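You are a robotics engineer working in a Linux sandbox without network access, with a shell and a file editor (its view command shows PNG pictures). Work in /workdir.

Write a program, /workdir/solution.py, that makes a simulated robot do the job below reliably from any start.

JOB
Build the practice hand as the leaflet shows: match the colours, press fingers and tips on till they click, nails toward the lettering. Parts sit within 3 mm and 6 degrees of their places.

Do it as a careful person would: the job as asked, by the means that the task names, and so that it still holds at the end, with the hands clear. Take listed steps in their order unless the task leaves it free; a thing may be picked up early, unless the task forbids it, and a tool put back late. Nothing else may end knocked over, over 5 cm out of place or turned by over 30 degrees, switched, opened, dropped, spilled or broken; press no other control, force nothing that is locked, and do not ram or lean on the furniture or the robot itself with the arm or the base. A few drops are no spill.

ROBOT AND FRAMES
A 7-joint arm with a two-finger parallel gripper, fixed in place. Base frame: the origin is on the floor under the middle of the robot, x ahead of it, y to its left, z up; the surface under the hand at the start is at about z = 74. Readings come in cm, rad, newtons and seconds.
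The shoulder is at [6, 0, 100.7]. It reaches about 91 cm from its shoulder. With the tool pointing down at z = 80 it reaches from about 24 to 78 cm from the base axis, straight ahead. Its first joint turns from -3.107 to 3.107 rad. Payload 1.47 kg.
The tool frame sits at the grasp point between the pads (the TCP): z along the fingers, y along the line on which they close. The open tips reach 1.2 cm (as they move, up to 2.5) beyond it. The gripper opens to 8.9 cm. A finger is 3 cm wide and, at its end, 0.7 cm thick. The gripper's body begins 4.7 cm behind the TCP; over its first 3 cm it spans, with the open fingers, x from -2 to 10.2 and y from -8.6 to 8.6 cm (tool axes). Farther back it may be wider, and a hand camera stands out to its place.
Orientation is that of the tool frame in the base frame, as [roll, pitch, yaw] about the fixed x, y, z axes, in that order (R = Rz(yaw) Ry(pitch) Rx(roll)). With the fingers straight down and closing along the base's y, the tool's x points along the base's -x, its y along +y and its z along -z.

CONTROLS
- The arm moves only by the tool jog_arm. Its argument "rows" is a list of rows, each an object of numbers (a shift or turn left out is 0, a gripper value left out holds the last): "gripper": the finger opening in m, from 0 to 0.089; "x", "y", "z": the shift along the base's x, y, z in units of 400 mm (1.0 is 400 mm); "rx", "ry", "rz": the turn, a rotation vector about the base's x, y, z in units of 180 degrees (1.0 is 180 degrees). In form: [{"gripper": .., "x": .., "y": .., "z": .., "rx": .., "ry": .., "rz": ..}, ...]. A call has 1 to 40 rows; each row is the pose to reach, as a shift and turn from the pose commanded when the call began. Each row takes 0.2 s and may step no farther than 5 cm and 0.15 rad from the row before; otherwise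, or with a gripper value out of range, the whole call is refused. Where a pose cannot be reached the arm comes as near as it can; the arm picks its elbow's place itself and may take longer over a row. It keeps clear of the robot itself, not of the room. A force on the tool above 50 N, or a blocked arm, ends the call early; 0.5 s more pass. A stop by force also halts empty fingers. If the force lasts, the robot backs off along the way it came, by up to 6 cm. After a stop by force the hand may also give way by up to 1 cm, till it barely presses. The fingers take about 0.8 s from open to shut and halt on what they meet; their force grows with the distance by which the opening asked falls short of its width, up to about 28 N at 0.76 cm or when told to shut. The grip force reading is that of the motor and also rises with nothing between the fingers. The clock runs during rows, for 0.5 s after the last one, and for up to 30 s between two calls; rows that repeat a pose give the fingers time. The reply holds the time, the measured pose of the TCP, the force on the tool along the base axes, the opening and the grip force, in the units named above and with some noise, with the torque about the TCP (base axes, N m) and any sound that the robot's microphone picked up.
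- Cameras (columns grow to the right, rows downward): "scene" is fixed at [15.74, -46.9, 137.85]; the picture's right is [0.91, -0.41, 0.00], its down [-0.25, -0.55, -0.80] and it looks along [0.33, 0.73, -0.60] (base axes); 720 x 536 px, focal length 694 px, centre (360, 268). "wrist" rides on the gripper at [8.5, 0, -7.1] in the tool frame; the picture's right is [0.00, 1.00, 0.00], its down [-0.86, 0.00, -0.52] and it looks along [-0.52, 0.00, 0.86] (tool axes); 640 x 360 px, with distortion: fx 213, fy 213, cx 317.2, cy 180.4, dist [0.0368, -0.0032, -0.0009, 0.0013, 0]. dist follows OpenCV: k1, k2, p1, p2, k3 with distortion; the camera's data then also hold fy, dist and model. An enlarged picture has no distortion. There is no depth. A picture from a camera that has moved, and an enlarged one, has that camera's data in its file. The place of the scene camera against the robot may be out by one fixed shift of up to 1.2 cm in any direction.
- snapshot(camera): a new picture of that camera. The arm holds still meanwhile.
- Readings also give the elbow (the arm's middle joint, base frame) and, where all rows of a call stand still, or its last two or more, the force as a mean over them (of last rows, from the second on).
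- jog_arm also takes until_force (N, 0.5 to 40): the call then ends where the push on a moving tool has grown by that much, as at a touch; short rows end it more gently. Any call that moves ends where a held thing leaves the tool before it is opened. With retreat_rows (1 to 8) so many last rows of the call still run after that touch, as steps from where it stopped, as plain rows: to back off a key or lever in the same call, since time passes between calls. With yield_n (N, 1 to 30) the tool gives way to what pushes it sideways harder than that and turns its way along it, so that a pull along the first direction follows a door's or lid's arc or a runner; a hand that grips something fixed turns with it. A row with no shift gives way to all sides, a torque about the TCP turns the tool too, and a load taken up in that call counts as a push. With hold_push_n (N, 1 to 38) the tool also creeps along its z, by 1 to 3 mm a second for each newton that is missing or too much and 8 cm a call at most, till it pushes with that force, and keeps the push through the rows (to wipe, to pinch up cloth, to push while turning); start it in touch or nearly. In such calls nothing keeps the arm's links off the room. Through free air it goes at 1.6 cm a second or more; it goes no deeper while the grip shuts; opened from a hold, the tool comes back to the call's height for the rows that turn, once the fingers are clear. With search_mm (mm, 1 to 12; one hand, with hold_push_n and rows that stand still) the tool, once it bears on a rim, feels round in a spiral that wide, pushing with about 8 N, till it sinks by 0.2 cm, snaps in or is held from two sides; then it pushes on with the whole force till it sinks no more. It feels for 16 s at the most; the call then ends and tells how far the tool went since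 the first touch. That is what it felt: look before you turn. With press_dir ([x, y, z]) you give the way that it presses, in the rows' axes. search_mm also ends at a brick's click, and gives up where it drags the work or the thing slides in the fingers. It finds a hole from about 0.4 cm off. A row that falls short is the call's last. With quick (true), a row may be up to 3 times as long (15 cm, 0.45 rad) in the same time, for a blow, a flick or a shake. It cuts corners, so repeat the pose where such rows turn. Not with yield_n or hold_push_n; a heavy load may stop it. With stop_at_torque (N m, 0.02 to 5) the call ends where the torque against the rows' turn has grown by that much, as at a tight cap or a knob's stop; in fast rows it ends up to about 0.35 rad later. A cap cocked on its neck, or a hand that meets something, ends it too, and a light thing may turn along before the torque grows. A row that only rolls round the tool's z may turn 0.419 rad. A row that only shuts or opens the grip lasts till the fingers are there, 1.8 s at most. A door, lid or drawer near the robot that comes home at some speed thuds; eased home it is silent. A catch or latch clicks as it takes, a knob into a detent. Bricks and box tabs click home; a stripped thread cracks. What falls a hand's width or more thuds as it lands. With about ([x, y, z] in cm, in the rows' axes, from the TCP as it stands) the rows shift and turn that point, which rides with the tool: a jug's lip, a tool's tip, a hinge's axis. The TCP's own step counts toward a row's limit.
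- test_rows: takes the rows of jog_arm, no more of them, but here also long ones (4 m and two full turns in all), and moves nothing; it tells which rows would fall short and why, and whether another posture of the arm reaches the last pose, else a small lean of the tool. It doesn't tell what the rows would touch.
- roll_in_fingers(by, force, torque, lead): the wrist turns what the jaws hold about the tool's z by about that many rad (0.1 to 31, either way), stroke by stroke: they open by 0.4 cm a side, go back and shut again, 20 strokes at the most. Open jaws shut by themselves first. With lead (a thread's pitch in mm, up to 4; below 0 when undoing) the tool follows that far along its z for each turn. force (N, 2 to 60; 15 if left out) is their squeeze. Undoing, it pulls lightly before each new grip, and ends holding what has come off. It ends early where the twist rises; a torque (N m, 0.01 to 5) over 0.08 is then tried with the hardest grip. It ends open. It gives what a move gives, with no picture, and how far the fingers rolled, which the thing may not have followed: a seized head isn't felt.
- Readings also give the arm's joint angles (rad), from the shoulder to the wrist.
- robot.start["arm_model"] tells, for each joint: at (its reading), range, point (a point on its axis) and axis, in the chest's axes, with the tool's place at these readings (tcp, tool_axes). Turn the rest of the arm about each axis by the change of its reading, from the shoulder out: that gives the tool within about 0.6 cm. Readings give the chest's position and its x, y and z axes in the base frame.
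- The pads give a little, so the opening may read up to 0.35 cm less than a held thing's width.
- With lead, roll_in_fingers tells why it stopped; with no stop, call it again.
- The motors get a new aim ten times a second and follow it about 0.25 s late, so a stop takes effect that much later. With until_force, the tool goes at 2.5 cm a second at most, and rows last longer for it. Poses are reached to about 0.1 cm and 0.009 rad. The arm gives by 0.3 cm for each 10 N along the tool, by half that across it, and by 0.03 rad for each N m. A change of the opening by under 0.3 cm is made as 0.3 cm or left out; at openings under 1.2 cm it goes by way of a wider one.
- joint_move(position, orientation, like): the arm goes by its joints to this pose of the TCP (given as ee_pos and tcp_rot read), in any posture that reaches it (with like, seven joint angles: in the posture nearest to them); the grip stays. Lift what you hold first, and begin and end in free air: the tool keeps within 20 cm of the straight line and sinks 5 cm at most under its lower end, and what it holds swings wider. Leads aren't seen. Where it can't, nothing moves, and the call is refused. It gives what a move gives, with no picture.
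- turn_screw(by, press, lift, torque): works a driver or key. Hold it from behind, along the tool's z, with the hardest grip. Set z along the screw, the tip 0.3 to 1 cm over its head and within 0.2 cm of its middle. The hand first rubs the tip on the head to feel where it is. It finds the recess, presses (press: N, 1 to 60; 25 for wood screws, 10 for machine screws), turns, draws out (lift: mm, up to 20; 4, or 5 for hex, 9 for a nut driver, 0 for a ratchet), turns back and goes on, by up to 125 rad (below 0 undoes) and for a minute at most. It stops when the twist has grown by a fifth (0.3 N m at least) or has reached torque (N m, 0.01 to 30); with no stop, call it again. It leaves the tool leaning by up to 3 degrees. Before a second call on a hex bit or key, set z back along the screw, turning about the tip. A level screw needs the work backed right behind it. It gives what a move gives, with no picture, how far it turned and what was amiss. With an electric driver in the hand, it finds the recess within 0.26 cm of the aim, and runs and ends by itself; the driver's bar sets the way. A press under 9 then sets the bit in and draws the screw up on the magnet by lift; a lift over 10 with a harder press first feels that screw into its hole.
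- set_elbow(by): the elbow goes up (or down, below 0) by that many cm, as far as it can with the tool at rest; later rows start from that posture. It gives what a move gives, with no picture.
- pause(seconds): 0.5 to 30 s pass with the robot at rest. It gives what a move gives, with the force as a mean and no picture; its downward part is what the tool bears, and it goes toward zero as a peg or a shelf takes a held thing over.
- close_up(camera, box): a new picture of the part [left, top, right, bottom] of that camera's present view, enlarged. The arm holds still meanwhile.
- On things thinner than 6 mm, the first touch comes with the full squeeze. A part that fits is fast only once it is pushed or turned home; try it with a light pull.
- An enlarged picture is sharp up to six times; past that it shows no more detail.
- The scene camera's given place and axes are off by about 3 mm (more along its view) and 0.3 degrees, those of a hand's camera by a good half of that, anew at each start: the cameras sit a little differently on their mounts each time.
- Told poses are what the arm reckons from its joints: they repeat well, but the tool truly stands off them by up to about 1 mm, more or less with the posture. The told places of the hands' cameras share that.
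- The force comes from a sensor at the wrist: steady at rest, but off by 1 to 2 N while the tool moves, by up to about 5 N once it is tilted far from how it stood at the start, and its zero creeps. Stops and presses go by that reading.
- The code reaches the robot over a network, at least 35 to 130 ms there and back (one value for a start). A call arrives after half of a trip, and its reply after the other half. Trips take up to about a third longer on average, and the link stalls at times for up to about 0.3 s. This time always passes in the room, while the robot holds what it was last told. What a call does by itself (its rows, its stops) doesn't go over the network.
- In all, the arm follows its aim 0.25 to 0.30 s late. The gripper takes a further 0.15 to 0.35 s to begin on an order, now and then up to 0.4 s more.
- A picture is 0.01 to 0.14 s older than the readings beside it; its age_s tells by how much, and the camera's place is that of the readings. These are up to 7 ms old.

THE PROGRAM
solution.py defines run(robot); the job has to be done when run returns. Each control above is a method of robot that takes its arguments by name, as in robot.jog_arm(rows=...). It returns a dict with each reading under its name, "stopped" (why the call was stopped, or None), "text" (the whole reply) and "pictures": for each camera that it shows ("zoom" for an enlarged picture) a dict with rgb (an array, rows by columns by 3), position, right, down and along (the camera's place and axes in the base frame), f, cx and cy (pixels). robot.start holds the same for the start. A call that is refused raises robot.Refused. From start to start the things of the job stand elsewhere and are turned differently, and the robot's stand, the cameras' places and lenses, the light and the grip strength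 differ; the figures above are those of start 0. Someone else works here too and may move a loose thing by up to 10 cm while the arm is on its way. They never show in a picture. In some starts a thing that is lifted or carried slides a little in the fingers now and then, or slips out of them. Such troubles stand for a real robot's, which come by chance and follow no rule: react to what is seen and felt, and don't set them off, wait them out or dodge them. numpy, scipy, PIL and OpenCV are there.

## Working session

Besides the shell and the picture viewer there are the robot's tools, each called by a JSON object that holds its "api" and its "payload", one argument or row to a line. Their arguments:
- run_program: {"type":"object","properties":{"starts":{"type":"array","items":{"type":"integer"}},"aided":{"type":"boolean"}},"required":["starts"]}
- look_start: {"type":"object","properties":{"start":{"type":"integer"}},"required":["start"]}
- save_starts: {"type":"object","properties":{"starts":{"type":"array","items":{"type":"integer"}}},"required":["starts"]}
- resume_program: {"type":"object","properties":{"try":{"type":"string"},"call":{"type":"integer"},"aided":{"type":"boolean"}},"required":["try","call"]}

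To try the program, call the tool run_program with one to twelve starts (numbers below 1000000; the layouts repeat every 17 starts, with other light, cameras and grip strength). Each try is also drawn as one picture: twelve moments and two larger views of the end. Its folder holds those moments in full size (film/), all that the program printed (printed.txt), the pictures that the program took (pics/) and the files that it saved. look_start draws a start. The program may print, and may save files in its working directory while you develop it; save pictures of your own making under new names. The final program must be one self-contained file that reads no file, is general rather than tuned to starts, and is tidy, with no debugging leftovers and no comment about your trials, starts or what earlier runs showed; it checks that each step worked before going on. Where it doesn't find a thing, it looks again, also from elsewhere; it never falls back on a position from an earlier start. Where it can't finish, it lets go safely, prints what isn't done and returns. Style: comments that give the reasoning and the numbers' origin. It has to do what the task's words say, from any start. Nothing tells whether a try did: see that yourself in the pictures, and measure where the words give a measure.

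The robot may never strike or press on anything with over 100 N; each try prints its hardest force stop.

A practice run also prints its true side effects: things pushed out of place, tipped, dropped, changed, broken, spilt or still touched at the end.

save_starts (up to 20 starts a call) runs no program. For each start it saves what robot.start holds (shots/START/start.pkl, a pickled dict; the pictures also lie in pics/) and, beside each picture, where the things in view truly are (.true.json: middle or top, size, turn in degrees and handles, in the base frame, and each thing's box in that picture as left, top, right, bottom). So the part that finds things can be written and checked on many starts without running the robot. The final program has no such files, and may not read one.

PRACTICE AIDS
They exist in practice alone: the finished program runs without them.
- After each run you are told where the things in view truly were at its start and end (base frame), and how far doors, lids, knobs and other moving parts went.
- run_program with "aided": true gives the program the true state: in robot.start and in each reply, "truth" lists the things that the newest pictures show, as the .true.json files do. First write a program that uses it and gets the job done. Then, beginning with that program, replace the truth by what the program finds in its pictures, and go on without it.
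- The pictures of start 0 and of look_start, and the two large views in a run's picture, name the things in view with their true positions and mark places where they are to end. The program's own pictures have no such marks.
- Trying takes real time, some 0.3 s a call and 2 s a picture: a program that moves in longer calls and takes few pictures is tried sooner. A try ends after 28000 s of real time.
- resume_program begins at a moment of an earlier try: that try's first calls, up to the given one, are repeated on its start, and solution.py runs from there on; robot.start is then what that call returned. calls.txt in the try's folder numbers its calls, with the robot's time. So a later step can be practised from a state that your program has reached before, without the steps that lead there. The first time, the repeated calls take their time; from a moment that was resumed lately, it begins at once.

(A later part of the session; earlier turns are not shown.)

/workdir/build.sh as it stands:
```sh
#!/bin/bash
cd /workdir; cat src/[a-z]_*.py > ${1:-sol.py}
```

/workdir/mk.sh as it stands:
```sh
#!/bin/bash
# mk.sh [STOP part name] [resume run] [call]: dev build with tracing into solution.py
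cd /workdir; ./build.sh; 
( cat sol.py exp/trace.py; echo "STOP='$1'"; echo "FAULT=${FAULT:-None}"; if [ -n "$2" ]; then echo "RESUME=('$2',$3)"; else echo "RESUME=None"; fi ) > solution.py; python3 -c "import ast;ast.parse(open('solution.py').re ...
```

{"api": "resume_program", "payload": {
  "try": "035_start231",
  "call": 161,
  "aided": true
}}

```text
start 231: the program ran to its end; ended at 247 s after 60 calls; force stops 0; side effects: none; picture: runs/037_start231/film.png
truly, at the start (base frame, cm): hand base middle [49.0, 26.0, 76.7], turned -17.0 degrees; wrist ring middle [41.5, 40.4, 75.5], turned 145.0 degrees; plastic palm middle [44.3, 53.2, 79.8], turned 87.0 degrees; plastic thumb middle [45.0, -0.8, 75.8], turned -57.0 degrees; red nailed fingertip middle [57.0, -10.9, 74.9], turned 12.0 degrees; orange pegged finger middle [50.6, 2.4, 75.9], turned 96.0 degrees; orange nailed fingertip middle [44.7, -8.1, 74.9], turned -120.0 degrees; green pegged finger middle [45.6, 14.3, 74.9], turned -86.0 degrees; green nailed fingertip middle [51.3, -9.7, 74.8], turned 147.0 degrees; blue pegged finger middle [53.1, -5.7, 75.7], turned -107.0 degrees; blue nailed fingertip middle [35.9, 6.7, 75.6], turned -17.0 degrees; purple pegged finger middle [55.9, 0.2, 75.6], turned -128.0 degrees; purple nailed fingertip middle [37.2, -2.2, 75.5], turned 138.0 degrees; parts board middle [48.0, 3.0, 74.8], turned -90.0 degrees; parts board middle [44.4, 46.9, 75.2], turned -93.0 degrees; practice hand leaflet middle [75.6, 33.0, 87.3], turned -99.0 degrees
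truly, at the end (base frame, cm): hand base middle [49.0, 26.0, 76.7], turned -17.0 degrees; wrist ring middle [49.0, 26.0, 76.5], turned 163.0 degrees; plastic palm middle [47.7, 26.4, 82.2], turned -16.0 degrees; plastic thumb middle [43.1, 27.8, 84.5], turned 177.0 degrees; orange nailed fingertip middle [44.7, -8.1, 74.9], turned -120.0 degrees; green pegged finger middle [45.6, 14.3, 74.9], turned -86.0 degrees; blue nailed fingertip middle [35.9, 6.7, 75.6], turned -17.0 degrees; purple nailed fingertip middle [37.2, -2.2, 75.5], turned 138.0 degrees; parts board middle [44.4, 46.9, 75.2], turned -93.0 degrees; parts board middle [48.0, 3.0, 74.8], turned -90.0 degrees; practice hand leaflet middle [75.6, 33.0, 87.3], turned -99.0 degrees
Trying again: the red finger is not on its seat
```

```bash
cd /workdir; grep -E "recognise|grasp|shove|PRINT|seated|END|Error" runs/037_start231/log.txt | cut -c1-160; ./mk.sh "red finger" 034_start210 122
```

```text
176 t199 PRINT Trying again: the red finger is not on its seat
184 t205 recognise red finger [0.95, 0.45] T(0) d[-0.01 0.01 0.50] tilt 0/0 yaw 1/-99 at [-4.8 -3.8 3.9]
194 t215 grasp red finger fit merit -1.36 lean 8 camz 0.14 w 2.14 open 3.33 q [0.4 0.2 0.1 2.5 0.2 0.4 -0.8]
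198 t219 grasp red finger fit merit -0.64 lean 0 camz -0.00 w 2.14 open 3.33 q [0.5 0.2 0.0 2.4 -0.0 0.6 -0.6]
220 t247 seated red finger [-0.04 -0.02 0.00] [0.1 0.2 0.1] T(0) d[-0.08 -0.03 -0.07] tilt 0/0 yaw -17/177
220 t247 END cpu 3
```

{"api": "resume_program", "payload": {
  "try": "034_start210",
  "call": 122,
  "aided": true
}}

```text
start 210: the program ran to its end; ended at 252 s after 103 calls; force stops 0; side effects: none; picture: runs/038_start210/film.png
truly, at the start (base frame, cm): hand base middle [22.0, 59.6, 76.7], turned 39.0 degrees; wrist ring middle [9.1, 72.1, 75.5], turned 74.0 degrees; plastic palm middle [17.3, 77.3, 79.8], turned 168.0 degrees; plastic thumb middle [42.8, 44.4, 75.8], turned -112.0 degrees; red nailed fingertip middle [50.0, 38.0, 75.0], turned 1.0 degrees; orange pegged finger middle [32.6, 42.2, 75.7], turned -2.0 degrees; orange nailed fingertip middle [34.1, 34.4, 75.6], turned -19.0 degrees; green pegged finger middle [25.3, 42.0, 75.7], turned -77.0 degrees; green nailed fingertip middle [38.8, 45.5, 75.6], turned -144.0 degrees; blue pegged finger middle [45.9, 32.5, 74.9], turned 35.0 degrees; blue nailed fingertip middle [30.6, 50.1, 74.9], turned -121.0 degrees; purple pegged finger middle [54.2, 38.9, 74.8], turned -133.0 degrees; purple nailed fingertip middle [53.0, 34.5, 74.8], turned 15.0 degrees; parts board middle [38.9, 43.1, 74.8], turned -45.0 degrees
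truly, at the end (base frame, cm): hand base middle [22.0, 59.6, 76.7], turned 39.0 degrees; wrist ring middle [21.9, 59.6, 76.5], turned 40.0 degrees; plastic palm middle [20.9, 58.7, 82.2], turned 39.0 degrees; plastic thumb middle [42.8, 44.4, 75.9], turned -112.0 degrees; orange pegged finger middle [32.6, 42.2, 75.7], turned -2.0 degrees; orange nailed fingertip middle [34.2, 34.4, 75.7], turned -18.0 degrees; green pegged finger middle [25.3, 42.0, 75.7], turned -78.0 degrees; green nailed fingertip middle [38.8, 45.5, 75.7], turned -142.0 degrees; blue pegged finger middle [45.9, 32.5, 74.9], turned 35.0 degrees; blue nailed fingertip middle [25.9, 45.2, 74.8], turned -145.0 degrees; parts board middle [8.9, 75.7, 75.2], turned -41.0 degrees; parts board middle [38.9, 43.1, 74.8], turned -45.0 degrees; practice hand leaflet middle [46.0, 75.5, 87.3], turned -41.0 degrees
```

```bash
cd /workdir; grep -E "recognise|grasp|shove|PRINT|seated|END|Error|held" runs/038_start210/log.txt | cut -c1-160
```

```text
132 t129 recognise palm [0.97] T(0) d[0.07 -0.02 -0.06] tilt 97/97 yaw 165/165 at [2.7 -10.2 2.3]
142 t136 shove palm [21.95 53.23 78.35] [5.00 0.00 0.00] [0.00 0.00 -1.00]
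158 t170 recognise palm [0.98] T(0) d[0.02 -0.01 0.00] tilt 91/91 yaw 172/172 at [5.0 -10.9 2.0]
168 t178 recognise blue tip [0.88, 0.78, 0.34, 0.07] T(0) d[0.02 -0.03 0.03] tilt 91/94 yaw -141/-145 at [-6.0 -13.6 0.9]
168 t178 grasp palm stand merit -2.67 lean 12 camz -0.09 w 7.40 open 8.80 q [1.2 0.6 -0.0 1.9 -0.3 0.8 -0.1]
172 t186 grasp palm stand merit -2.65 lean 12 camz -0.10 w 7.40 open 8.80 q [1.2 0.6 -0.0 1.9 -0.3 0.8 -0.1]
178 t192 held palm q 0.95 slid [-0.00 0.06 0.03] turned [-0.0 -0.3 0.1] T(0) d[0.09 -0.07 -0.03] tilt 91/91 yaw 172/172
183 t200 held palm q 0.90 slid [-0.00 -0.00 0.02] turned [-0.0 -0.2 -0.1] T(0) d[0.06 0.00 0.06] tilt 0/0 yaw -105/-105
200 t222 grasp palm fit merit -0.08 lean 0 camz -0.00 w 3.20 open 4.80 q [0.7 0.3 -0.2 2.2 0.1 0.7 2.2]
205 t228 grasp palm fit merit -0.08 lean 0 camz 0.00 w 3.20 open 4.80 q [0.7 0.3 -0.2 2.2 0.1 0.7 2.2]
211 t236 held palm q 0.97 slid [0.00 -0.01 0.02] turned [0.0 0.1 0.0] T(0) d[0.07 0.03 0.01] tilt 0/0 yaw -105/-105
215 t243 held palm q 0.99 slid [-0.01 0.00 0.01] turned [0.0 0.0 -0.1] T(0) d[0.00 -0.10 -0.03] tilt 0/0 yaw 39/39
224 t252 seated palm [0.02 0.03 -0.02] [-0.1 -0.0 -0.1] T(0) d[0.06 0.00 0.03] tilt 0/0 yaw 39/39
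224 t252 END cpu 16
```

```bash
cd /workdir && ls && wc -l src/*.py && cat build.sh mk.sh
```

```text
ba.py
bench_a.py
bench_b.py
bench_d.py
bench_p.py
build.sh
dev.py
dots.py
ed.py
exp
lg.sh
meas.py
mk.sh
mont.py
off.py
pics
runs
shots
sm.sh
sol.py
solution.py
src
src_bak1
src_bak2
src_bak3
src_bak4
src_bak5
src_bak6
start0
t.py
t1.py
t10.py
t11.py
t2.py
t3.py
t4.py
t5.py
t6.py
t7.py
t8.py
t9.py
view
x
    83 src/a_head.py
   210 src/b_shapes.py
   246 src/c_vision.py
   266 src/d_find.py
    63 src/e_arm.py
   123 src/f_robot.py
   224 src/g_room.py
   478 src/h_plan.py
   299 src/i_scout.py
   412 src/j_build.py
  2404 total
#!/bin/bash
cd /workdir; cat src/[a-z]_*.py > ${1:-sol.py}
#!/bin/bash
# mk.sh [STOP part name] [resume run] [call]: dev build with tracing into solution.py
cd /workdir; ./build.sh; 
( cat sol.py exp/trace.py; echo "STOP='$1'"; echo "FAULT=${FAULT:-None}"; if [ -n "$2" ]; then echo "RESUME=('$2',$3)"; else echo "RESUME=None"; fi ) > solution.py; python3 -c "import ast;ast.parse(open('solution.py').read())"
```

```bash
cd /workdir && ./build.sh && (nohup python3 bench_p.py real 0 17 > /tmp/bench_p_real.txt 2>&1 &) ; cat src/a_head.py src/b_shapes.py
```

```text
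"""Builds the practice hand of the leaflet: ring, palm, thumb, its tip, fingers, tips.

Units are cm, degrees and newtons; a pose is a 4 x 4 matrix in the robot's base frame.
"""
import functools
import itertools
from collections import Counter, namedtuple

import cv2
import numpy as np
from scipy.spatial import ConvexHull
from scipy.spatial.transform import Rotation

X, Y, Z = np.eye(3)


# ---------------------------------------------------------------- poses

def turn(axis, degrees):
    """The pose that turns about a unit axis through the origin."""
    return frame(cv2.Rodrigues(np.radians(degrees) * np.asarray(axis, float))[0])


def frame(axes=None, origin=(0, 0, 0)):
    pose = np.eye(4)
    if axes is not None:
        pose[:3, :3] = axes
    pose[:3, 3] = origin
    return pose


def shift(*xyz):
    return frame(origin=xyz[0] if len(xyz) == 1 else xyz)


def inverse(pose):
    return frame(pose[:3, :3].T, -pose[:3, :3].T @ pose[:3, 3])


def carry(pose, points):
    return np.asarray(points, float) @ pose[:3, :3].T + pose[:3, 3]


def unit(vector):
    return vector / np.maximum(np.linalg.norm(vector, axis=-1, keepdims=True), 1e-12)


def rotvec(axes):
    return Rotation.from_matrix(axes[:3, :3]).as_rotvec()


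def heading(vector):
    return np.degrees(np.arctan2(vector[1], vector[0]))


def angle(a, b):
    return np.degrees(np.arccos(np.clip(unit(a) @ unit(b), -1, 1)))


def apart(a, b):
    return np.linalg.norm(a[:3, 3] - b[:3, 3])


def twist(a, b):
    return np.degrees(np.linalg.norm(rotvec(inverse(a) @ b)))


def wrap(degrees):
    return (degrees + 180) % 360 - 180


def nudge(pose, step, about):
    """The pose shifted by step[:3] and turned by the rotation vector step[3:] about a point."""
    return shift(about + step[:3]) @ frame(cv2.Rodrigues(step[3:])[0]) @ shift(-about) @ pose


def upright(origin, yaw):
    return shift(origin) @ turn(Z, yaw)


def lying(origin, towards, roll=0.0):
    """A pose whose z is level and points to the heading; with no roll its -y is on top."""
    return shift(origin) @ turn(Z, towards - 90) @ turn(X, -90) @ turn(Z, roll)


# ---------------------------------------------------------------- shapes

class Solid:
    """A rigid shape: a union of convex pieces (colour, corners), and sharp edges on its faces
    (start, end, the face's normal) that show within its outline.  Its outline is trusted
    from the height lowest up."""

    def __init__(self, pieces, creases=(), lowest=-np.inf):
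        self.lowest = lowest
        self.colours = [colour for colour, _ in pieces]
        self.corners = [np.asarray(corners, float) for _, corners in pieces]
        self.creases = list(creases)
        self.planes = [np.unique(ConvexHull(c).equations.round(4), axis=0).astype(np.float32)
                       for c in self.corners]
        self.balls = [(c.mean(0), np.linalg.norm(c - c.mean(0), axis=1).max())
                      for c in self.corners]
        self.points = np.vstack(self.corners)
        self.middle = (self.points.min(0) + self.points.max(0)) / 2
        self.radius = np.linalg.norm(self.points - self.middle, axis=1).max()

    def contains(self, pose, points, margin=0.0):
        local, within = carry(inverse(pose), points), np.zeros(len(points), bool)
        for planes, (centre, radius) in zip(self.planes, self.balls):
            near = np.linalg.norm(local - centre, axis=1) < radius + margin
            within[near] |= np.all(local[near] @ planes[:, :3].T + planes[:, 3] < margin, axis=1)
        return within

    def cast(self, pose, eye, rays):
        """How far each unit ray goes till it meets the shape, and which piece it meets."""
        eye, rays = carry(inverse(pose), eye), rays @ pose[:3, :3]
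        depth, met = np.full(len(rays), np.inf), np.full(len(rays), -1)
        for piece, (planes, (centre, radius)) in enumerate(zip(self.planes, self.balls)):
            along = rays @ (centre - eye)
            near = np.flatnonzero(np.sum((centre - eye) ** 2) - along ** 2 < radius ** 2)
            if not len(near):
                continue
            slope = rays[near].astype(np.float32) @ planes[:, :3].T
            slope[np.abs(slope) < 1e-7] = 1e-7
            reach = -(planes[:, :3] @ eye + planes[:, 3]).astype(np.float32) / slope
            enter = np.where(slope < 0, reach, -np.inf).max(1)
            leave = np.where(slope > 0, reach, np.inf).min(1)
            hit = (enter < leave) & (enter > 0) & (enter < depth[near])
            depth[near[hit]], met[near[hit]] = enter[hit], piece
        return depth, met


def oval(z, a, b=None, x=0.0, power=2.0, count=24):
    """A level ring of points; a power over 2 makes it squarer than an ellipse."""
    t = np.arange(count) * 2 * np.pi / count
    c, s = (np.sign(v) * np.abs(v) ** (2 / power) for v in (np.cos(t), np.sin(t)))
    return np.column_stack([x + a * c, (a if b is None else b) * s, np.full(count, float(z))])


def block(xs, ys, zs):
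    return np.array(list(itertools.product(xs, ys, zs)), float)


def loft(colour, rings):
    return [(colour, np.vstack(pair)) for pair in zip(rings, rings[1:])]


def rectangle(a, b, z, normal):
    corners = np.array([[a, b, z], [-a, b, z], [-a, -b, z], [a, -b, z]], float)
    return [(corners[i - 1], corners[i], normal) for i in range(4)]


def peg(colour, x, z, radius=None, height=None):
    radius, height = radius or PEG_RADIUS, height or PEG_HEIGHT
    return colour, np.vstack([oval(z, radius, x=x, count=16),
                              oval(z + height - PEG_CHAMFER[1], radius, x=x, count=16),
                              oval(z + height, radius - PEG_CHAMFER[0], x=x, count=16)])


# The kit's sizes, measured in enlarged pictures.  Each part has its origin in the middle of
# its underside and z up as it is built in; the nails and the lettering face -y.
COLOURS = ("red", "orange", "green", "blue", "purple")
PEG_RADIUS, PEG_HEIGHT, PEG_CHAMFER = 0.4, 1.1, (0.11, 0.16)
FINGER_LENGTH = dict(red=2.2, orange=4.2, green=5.4, blue=4.7, purple=2.83)
FINGER_RADII = dict(red=(1.075, 1.0), orange=(0.96, 0.88), green=(0.96, 0.88),
                    blue=(0.96, 0.88), purple=(0.87, 0.81))      # at the foot and at the top
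FINGER_SWELL = (-0.02, 0.04)           # off that taper at 0.28 and 0.62 of the length
TIP_RADIUS = dict(red=1.01, orange=0.89, green=0.89, blue=0.89, purple=0.815)
TIP_PROFILE = ((0.05, 1.0), (1.5, 0.99), (2.11, 0.886), (2.51, 0.66), (2.73, 0.354))
NAIL_OUTLINE = ((0.94, 0.51), (1.2, 0.76), (1.8, 0.725), (2.6, 0.785), (3.22, 0.63), (3.64, 0.32))
NAIL_RISE, NAIL_BEND, NAIL_THICK = 0.1, 0.585, 0.08
PALM_PEGS = dict(red=(-6.2, 5.6), orange=(-3.3, 9.0), green=(-1.1, 9.0),
                 blue=(1.1, 9.0), purple=(3.3, 9.0))              # x and z of their feet
PALM_PROFILE = ((0.0, 2.5, 1.8), (1.2, 2.46, 1.79), (2.3, 2.7, 1.73), (3.5, 3.26, 1.7),
                (5.3, 4.1, 1.6), (7.55, 4.5, 1.45), (9.0, 4.47, 1.13))     # z and the half axes
PALM_POWER = 2.85
STUMP_PROFILE = ((1.87, -2.2, 0.96, 1.14), (3.55, -4.4, 1.6, 1.35), (4.75, -5.48, 1.6, 1.27),
                 (5.6, -6.18, 1.13, 1.1))                         # z, x, and the half axes
RING_SIZE, RING_POWER = (2.9, 2.2, 1.4), 2.6
RING_PROFILE = ((0.0, 0.13), (0.3, 0.0), (1.1, 0.0), (1.4, 0.13))          # z and the inset
SLOT = (1.15, 0.55)
BASE_SIZE, BASE_CROWN = (7.75, 6.2, 1.5), 1.8      # its top is domed
POST, POST_CHAMFER = (1.1, 0.5, 5.4), (0.15, 0.22)
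BOARD_THICK = 0.8
# The two boards: half sizes, and their pins' places, radius and height.
BOARDS = (((9.5, 12.5), [(x, y) for x in (-6, 0, 6) for y in (7.8, -2.7)]
           + [(x, y) for x in (-3, 3) for y in (2.8, -7.2)], 0.35, 0.8),
          ((9.0, 10.0), [(1.0, 4.5)], 0.5, 1.6))


def finger_solid(colour):
    length, (foot, top) = FINGER_LENGTH[colour], FINGER_RADII[colour]
    waist, knuckle = (oval(s * length, foot + (top - foot) * s + swell)
                      for s, swell in zip((0.28, 0.62), FINGER_SWELL))
    return Solid([("skin", np.vstack([oval(0, foot - 0.04), oval(0.05, foot), waist])),
                  ("skin", np.vstack([waist, knuckle, oval(length - 0.05, top),
                                      oval(length, top - 0.04)])),
                  peg(colour, 0, length)])


def tip_solid(colour):
    r = TIP_RADIUS[colour]
    body = np.vstack([oval(0, r - 0.04)] + [oval(z, r * k) for z, k in TIP_PROFILE])

    def nail_line(across):
        return [[across * half * r, -r - NAIL_RISE + inner + NAIL_BEND * r * (across * half) ** 2, z]
                for z, half in NAIL_OUTLINE for inner in (0, NAIL_THICK)]

    return Solid([("skin", body)] + loft(colour, [nail_line(t) for t in np.linspace(-1, 1, 5)]))


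def palm_solid():
    return Solid(loft("skin", [oval(z, a, b, power=PALM_POWER, count=32)
                               for z, a, b in PALM_PROFILE])
                 + loft("skin", [oval(z, a, b, x) for z, x, a, b in STUMP_PROFILE])
                 + [peg(colour, x, z) for colour, (x, z) in PALM_PEGS.items()])


def ring_solid():
    a, b, height = RING_SIZE
    rings = [oval(z, a - inset, b - inset, power=RING_POWER, count=40) for z, inset in RING_PROFILE]
    # The lower half of the polished rim mirrors what the ring lies on.
    return Solid([("gold", np.vstack(rings))], rectangle(*SLOT, height, Z), lowest=height / 2)


def base_solid():
    a, b, height = BASE_SIZE
    x, y, top = POST
    c, drop = POST_CHAMFER
    disc = np.vstack([oval(0, a - 0.3, b - 0.3, count=64), oval(height, a, b, count=64),
                      oval(BASE_CROWN, 0.4 * a, 0.4 * b)])
    post = np.vstack([block((-x, x), (-y, y), (BASE_CROWN, top - drop)),
                      block((c - x, x - c), (c - y, y - c), (top,))])
    return Solid([("black", disc), (None, post)],
                 rectangle(x - c, y - c, top, Z) + rectangle(x, y, top - drop, Z))


def board_solid(half_sizes):
    a, b = half_sizes
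    return Solid([("board", block((-a, a), (-b, b), (0, BOARD_THICK)))])


def pins_solid(places, radius, height):
    return Solid([(None, peg(None, x, BOARD_THICK, radius, height)[1] + [0, y, 0]) for x, y in places])


def leaflet_solid():
    """A tent card with its origin in the middle of its front edge."""
    return Solid([("white", [(x, y, z) for x in (-21, 21) for y, z in ((0, 0), (13.4, 26.5), (19.3, 0))])])


# The jaws in the tool frame, from enlarged pictures: a rubber pad on a plate with a rib behind.
# Each layer: half width, from and to (out from the pad's face), set-back at the tip, rounding.
JAW_LAYERS = ((1.465, 0.0, 0.2, 0.11, 0.28), (1.58, 0.2, 0.7, 0.0, 0.34), (0.8, 0.7, 1.35, 0.95, 0.02))
JAW_LENGTH, JAW_LINK, JAW_PIVOT = 4.1, 5.45, (0.93, -2.95)


def jaw_tip(opening):
    """How far the tips reach beyond the TCP: the jaws swing on parallel links."""
    return JAW_PIVOT[1] + np.sqrt(JAW_LINK ** 2 - (opening / 2 - JAW_PIVOT[0]) ** 2)


def jaws_solid(opening):
    tip, pieces = jaw_tip(opening), []
    for side, (half, inner, outer, back, r) in itertools.product((-1, 1), JAW_LAYERS):
        edge = [(half, tip - JAW_LENGTH)] + [(half - r + r * np.cos(t), tip - back - r + r * np.sin(t))
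                                             for t in np.radians([0, 30, 60, 90])]
        pieces.append(("black" if half > 1 else None, [(x * sign, side * (opening / 2 + y), z) for x, z in edge
                                 for sign in (-1, 1) for y in (inner, outer)]))
    return Solid(pieces, lowest=tip - 2.5)


def hand_pieces(opening):
    """The rest of the hand in the tool frame, as convex pieces with 2 mm to spare."""
    swing = np.degrees(np.arcsin((opening / 2 - JAW_PIVOT[0]) / JAW_LINK))
    tip, half = jaw_tip(opening), opening / 2
    knuckle = carry(shift(0, 3.5, -8.8) @ turn(X, -swing),
                    [[0, -1.5, 0], [0, 1.3, -0.5], [0, 3.0, 4.4], [0, 2.6, 5.2], [0, -1.5, 6.0]])[:, 1:]
    finger = [(half + 0.3, tip - 3.4), (half + 1.9, tip - 3.4), (half + 3.4, tip - 5.2),
              (half + 0.3, tip - 6.0)]
    links = [np.array([(x, side * y, z) for y, z in profile for x in (-1.6, 1.6)])
             for side in (-1, 1) for profile in (knuckle, finger)]
    body = np.vstack([block((-2.3, 2.3), (-5.2, 5.2), (-4.5,)), block((-3.9, 3.9), (-5.2, 5.2), (-15,))])
    box = block((-5.6, -3.0), (-1.8, 1.8), (-7.7, -12.1))
    camera = np.array([(x, y, -z) for x, z in ((7.1, 7.4), (9.5, 6.1), (11.1, 8.8), (8.8, 10.2))
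                       for y in (-1.6, 1.6)])
    bracket = np.vstack([block((8.5,), (-1, 1), (-8.3, -10.3)), block((3.0,), (-1, 1), (-12, -14.2))])
    flange = np.vstack([oval(z, 4.3, 6.2, count=12) for z in (-15, -19)])
    return links + [body, box, camera, bracket, flange]


def knuckles_solid(opening):
    """The links and the body behind the jaws, which hide a part of the hand camera's view."""
    return Solid([(None, piece) for piece in hand_pieces(opening)[:5]])
```

```bash
cd /workdir && cat src/c_vision.py
```

```text
# ---------------------------------------------------------------- pictures

def ramp(value, low, high):
    """0 at low, 1 at high (either may be the greater one)."""
    return np.clip((value - low) / (high - low), 0, 1)


class View:
    """An undistorted picture with its camera's pose (x right, y down, z along).  The gains undo
    the camera's colour cast; hand lists what rode with the camera, as (solid, pose)."""

    def __init__(self, picture, pose, gains=(1, 1, 1), hand=()):
        raw = cv2.GaussianBlur(picture["rgb"].astype(np.float32), (0, 0), 0.7)
        self.rgb, self.clipped = raw * np.float32(gains), ramp(raw[..., 0], 232, 250)
        self.hand = list(hand)
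        self.shaded = 0.0         # how far an edge counts without its colour, 0 to 1
        self.pose, self.eye = pose, pose[:3, 3]
        self.f, self.centre = picture["f"], np.array([picture["cx"], picture["cy"]])
        self.size = np.array(self.rgb.shape[1::-1])
        self.maps = {}

    def project(self, points):
        local = (np.asarray(points, float) - self.eye) @ self.pose[:3, :3]
        return self.centre + self.f * local[..., :2] / np.maximum(local[..., 2:], 1e-3)

    def rays(self, pixels):
        flat = (np.asarray(pixels, float) - self.centre) / self.f
        return unit(np.concatenate([flat, np.ones_like(flat[..., :1])], -1)) @ self.pose[:3, :3].T

    def on_level(self, pixels, z):
        rays = self.rays(pixels)
        return self.eye + rays * (z - self.eye[2]) / np.minimum(rays[..., 2:], -1e-3)

    def scale(self, point):
        """Pixels to the cm at a point."""
        return self.f / max((point - self.eye) @ self.pose[:3, 2], 1e-3)

    def shows(self, pixels, margin=0):
        return np.all((pixels >= margin) & (pixels < self.size - margin), axis=-1)

    def read(self, image, pixels):
        """The image at a two-dimensional array of places; pixel i spans i to i + 1."""
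        return cv2.remap(image, (pixels - 0.5).astype(np.float32), None, cv2.INTER_LINEAR,
                         borderMode=cv2.BORDER_REPLICATE)

    def logs(self):
        if "logs" not in self.maps:
            self.maps["logs"] = cv2.split(np.log(cv2.GaussianBlur(self.rgb, (0, 0), 0.7) + 6))
        return self.maps["logs"]

    def balance(self):
        """Gives the green boards their usual colour, if they show, and returns the gains.  They
        are known by how their colour ratios differ from the commonest ones, the wood's."""
        r, g, b = self.logs()
        u, v, lit = r - g, g - b, g > 4.2
        counts, us, vs = np.histogram2d(u[lit], v[lit], (60, 50), ((0, 0.6), (0.2, 0.7)))
        i, j = np.unravel_index(cv2.GaussianBlur(counts, (0, 0), 1.5).argmax(), counts.shape)
        board = (np.hypot(u - us[i] + 0.38, v - vs[j] + 0.22) < 0.11) & lit
        board = cv2.erode(board.astype(np.uint8), np.ones((3, 3))) > 0
        if board.sum() < 1500:
            return np.ones(3)
        gains = np.array([114, 135, 118]) / np.median(self.rgb[board], axis=0)
        self.rgb, self.maps = self.rgb * np.float32(gains), {}
        return gains

    def share(self, colour):
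        """How surely each pixel has a colour, 0 to 1.  The ratios u = ln(R/G) and v = ln(G/B)
        do not change with shade; the limits lie between the materials' measured clusters."""
        if colour not in self.maps:
            r, g, b = self.logs()
            u, v = r - g, g - b
            # Skin is pinker than wood by 0.13.  Where the red clips, the blue alone tells.
            pink = np.maximum(u - 0.7 * v, self.clipped * (0.34 - v))
            lit = ramp(np.maximum(np.maximum(r, g), b), 3.3, 3.7)
            rules = dict(
                red=lambda: (ramp(u, 0.5, 0.75), ramp(v / (abs(u) + 0.01), 0.5, 0.3),
                             ramp(v, -0.45, -0.25), lit),
                orange=lambda: (ramp(u - 0.12 * v, 0.42, 0.56), lit,
                                ramp(v / (abs(u) + 0.01), 0.3, 0.5)),
                green=lambda: (ramp(u, 0.05, -0.1), ramp(v - u, 0.45, 0.7), ramp(v, 0.15, 0.3)),
                blue=lambda: (ramp(v, -0.05, -0.3), ramp(u, 0.15, 0.0)),
                purple=lambda: (ramp(v, -0.02, -0.25), ramp(u, 0.05, 0.2),
                                ramp(u + 2 * v, 0.6, 0.3)),
                gold=lambda: (ramp(v - u, 0.2, 0.4), ramp(v, 0.45, 0.6), ramp(u, -0.12, -0.02)),
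                board=lambda: (ramp(u, 0.02, -0.08), ramp(v - u, 0.7, 0.45), ramp(v, -0.1, 0.03)),
                skin=lambda: (ramp(pink, 0.03, 0.1), ramp(u, 0.7, 0.5), ramp(v, -0.02, 0.1),
                              ramp(r, 3.9, 4.3)),
                wood=lambda: (ramp(abs(u - 0.7 * v), 0.16, 0.08), ramp(v, 0.15, 0.25),
                              ramp(v, 0.75, 0.6), ramp(r, 3.9, 4.3)),
                white=lambda: (ramp(abs(u - 0.04), 0.12, 0.08), ramp(abs(v - 0.06), 0.17, 0.1),
                               ramp(g, 4.2, 4.5)),
                black=lambda: (np.maximum(ramp(r, 4.4, 4.0), ramp(v, 0.22, 0.12)
                                          * ramp(abs(u - 0.04), 0.13, 0.08)),))
            self.maps[colour] = np.prod(rules[colour](), axis=0)
        return self.maps[colour]

    def blobs(self, colour, least):
        """Pixel lists of a colour's patches of so many pixels at least, the largest first."""
        count, labels, stats, _ = cv2.connectedComponentsWithStats(
            (self.share(colour) > 0.5).astype(np.uint8))
        order = [i for i in 1 + np.argsort(-stats[1:, 4]) if stats[i, 4] >= least]
        return [np.argwhere(labels == i)[:, ::-1] + 0.5 for i in order[:20]]


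def first_met(things, eye, rays):
    """Depth and colour of what each ray meets first among things, given as (solid, pose)."""
    depth, colours = np.full(len(rays), np.inf), np.full(len(rays), "", object)
    for solid, pose in things:
        to = carry(pose, solid.middle) - eye
        if np.any(to @ to - (rays @ to) ** 2 < solid.radius ** 2):
            reach, piece = solid.cast(pose, eye, rays)
            nearer = reach < depth
            depth[nearer] = reach[nearer]
            colours[nearer] = np.array(solid.colours, object)[piece[nearer]]
    return depth, colours


def outline(solid, pose, view, others=()):
    """Points (in the solid's frame) at which its edges should show in a view, with their
    outward normals in the picture and the colour within ("" for a crease)."""
    spacing = max(3.0, view.scale(carry(pose, solid.middle)) * min(solid.radius, 4) / 25)
    points, normals, colours = [], [], []

    def along(corners, pixels, colour):
        steps = np.diff(pixels, axis=0)
        lengths = np.linalg.norm(steps, axis=1)
        ends = np.cumsum(lengths)
        at = np.arange(spacing / 2, ends[-1], max(spacing, ends[-1] / 300))
        edge = np.searchsorted(ends, at)
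        part = 1 - (ends[edge] - at) / lengths[edge]
        points.append(corners[edge] + part[:, None] * (corners[edge + 1] - corners[edge]))
        normals.append(unit(steps[edge][:, ::-1] * [1, -1]))
        colours.extend([colour] * len(at))

    for colour, corners in zip(solid.colours, solid.corners):
        if colour:
            pixels = view.project(carry(pose, corners))
            hull = cv2.convexHull(pixels.astype(np.float32), returnPoints=False)[:, 0]
            hull = np.append(hull, hull[0])
            along(corners[hull], pixels[hull], colour)
    for start, end, normal in solid.creases:
        if unit(view.eye - carry(pose, start)) @ pose[:3, :3] @ normal > 0.2:
            ends = np.array([0.9 * start + 0.1 * end, 0.1 * start + 0.9 * end])
            along(ends, view.project(carry(pose, ends)), "")
    points, normals, colours = np.vstack(points), np.vstack(normals), np.array(colours, object)
    pixels = view.project(carry(pose, points))
    keep = view.shows(pixels, 4) & (points[:, 2] > solid.lowest)
    points, normals, colours, pixels = points[keep], normals[keep], colours[keep], pixels[keep]
    # An edge shows where its own colour lies just within it, and neither that colour nor
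    # anything nearer lies just beyond it.
    away = np.linalg.norm(carry(pose, points) - view.eye, axis=1)
    rays = view.rays(np.vstack([pixels - normals, pixels + 1.5 * normals]))
    depth, met = (a.reshape(2, -1) for a in first_met([(solid, pose), *others, *view.hand], view.eye, rays))
    edge = (met[0] == colours) & (met[1] != colours) & (depth[1] > away - 0.12)
    keep = np.where(colours == "", depth.min(0) > away - 0.4, edge & (depth[0] > away - 1.5))
    return points[keep], normals[keep], colours[keep]


def find_edges(view, pixels, normals, colours, reach, scale):
    """How far out along each normal the edge lies, within reach pixels (nan where none)."""
    width = 2 + int(scale > 50)
    # A body's rim takes on the colour of its surroundings: look up to 1.2 mm within it.
    within = width + 1 + int(0.12 * scale)
    steps = np.arange(-int(reach) - within - width, int(reach) + 3 * width + 1)
    places = pixels[:, None] + steps[:, None] * normals[:, None]
    rgb = view.read(view.rgb, places)

    def sides(profile):
        sums = np.cumsum(profile, axis=1)
        means = (sums[:, width:] - sums[:, :-width]) / width
        return means[:, :-width], means[:, width:]

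    middles = steps[width:-width] + 0.5
    change = np.linalg.norm(np.subtract(*sides(np.sqrt(rgb))), axis=2)
    score = change / (change + 0.7)
    for colour in set(colours) - {""}:
        own = colours == colour
        inner, outer = sides(view.read(view.share(colour), places[own]))
        inner = cv2.dilate(inner, np.ones((1, within)), anchor=(within - 1, 0))
        outer = cv2.erode(outer, np.ones((1, width)), anchor=(0, 0))
        score[own] *= view.shaded + (1 - view.shaded) * np.maximum(inner - outer, 0)
    score *= (1 - 0.4 * (middles / (reach + 1)) ** 2) * (np.abs(middles) <= reach + 0.5)
    best = score.argmax(1)
    # The colours tell which edge it is; the steepest change beside it tells just where.
    close = np.clip(best[:, None] + np.arange(-2, 3), 0, len(middles) - 1)
    weight = np.linalg.norm(np.subtract(*sides(rgb)), axis=2)[np.arange(len(best))[:, None], close]
    weight = np.maximum(weight - 0.6 * weight.max(1, keepdims=True), 1e-6)
    offset = (weight * middles[close]).sum(1) / weight.sum(1)
    found = score.max(1) > np.where(colours == "", 0.35, 0.15)
    return np.where(found & view.shows(pixels + offset[:, None] * normals, 2), offset, np.nan)


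def fit(solid, pose, views, prior, others=(), reaches=(0.5, 0.35, 0.2, 0.12, 0.08)):
    """Moves a solid till its edges lie on those of the views.  prior(pose) gives what is known
    beforehand, as errors in standard deviations.  Returns the pose and the share of the edges
    that were found in place (the mean over its colours, so that a peg counts as a body does)."""
    for reach in (*reaches, None):
        about = carry(pose, solid.middle)
        rows, errors, hits = [], [], {}
        for view in views:
            scale = view.scale(about)
            if not view.shows(view.project(about), -scale * solid.radius) or scale > 1000:
                continue
            points, normals, colours = outline(solid, pose, view, others)
            if len(points) < 8:
                continue
            points = carry(pose, points)
            pixels = view.project(points)
            span = max(2.0, (reach or reaches[-1]) * scale)
            offset = find_edges(view, pixels, normals, colours, span, scale)
            found = np.isfinite(offset)
            offset = np.nan_to_num(offset)
            for colour in set(colours):
                good = found & (np.abs(offset) < max(1.5, 0.05 * scale))
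                hits.setdefault(colour, []).extend(good[colours == colour])
            slope = np.stack([np.sum((view.project(points + 0.01 * axis) - pixels) * normals, 1)
                              for axis in (X, Y, Z)], 1) / 0.01
            # Errors of neighbouring points go together: a view counts as 30 points, each good
            # to half a pixel and 0.1 mm, or to a part of the span while that is wide.
            sigma = 0.5 + 0.01 * scale + 0.1 * span
            weight = found * np.sqrt(30 / max(len(points), 30) / (1 + (3 * offset / span) ** 2))
            rows.append(np.hstack([slope, np.cross(points - about, slope)]) * weight[:, None] / sigma)
            errors.append(offset * weight / sigma)
        if not rows:
            return pose, 0.0
        if reach is None:
            counts = np.sqrt([len(h) for h in hits.values()])
            return pose, float(np.average([np.mean(h) for h in hits.values()], weights=counts))
        known = prior(pose)
        rows.append(np.stack([prior(nudge(pose, 1e-4 * e, about)) - known for e in np.eye(6)], 1) / 1e-4)
        lever = min(3, solid.radius / 2)
        rows.append(np.diag([1, 1, 1, lever, lever, lever]) / reach)     # no leaps beyond what was searched
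        errors += [-known, np.zeros(6)]
        pose = nudge(pose, np.linalg.lstsq(np.vstack(rows), np.hstack(errors), rcond=None)[0], about)


def near(guess, cm, degrees):
    """A prior: the pose is within so many cm and degrees of a guess, along the guess's axes."""
    back = inverse(guess)

    def prior(pose):
        local = back @ pose
        return np.hstack([local[:3, 3] / cm, np.degrees(cv2.Rodrigues(local[:3, :3])[0][:, 0]) / degrees])
    return prior
```

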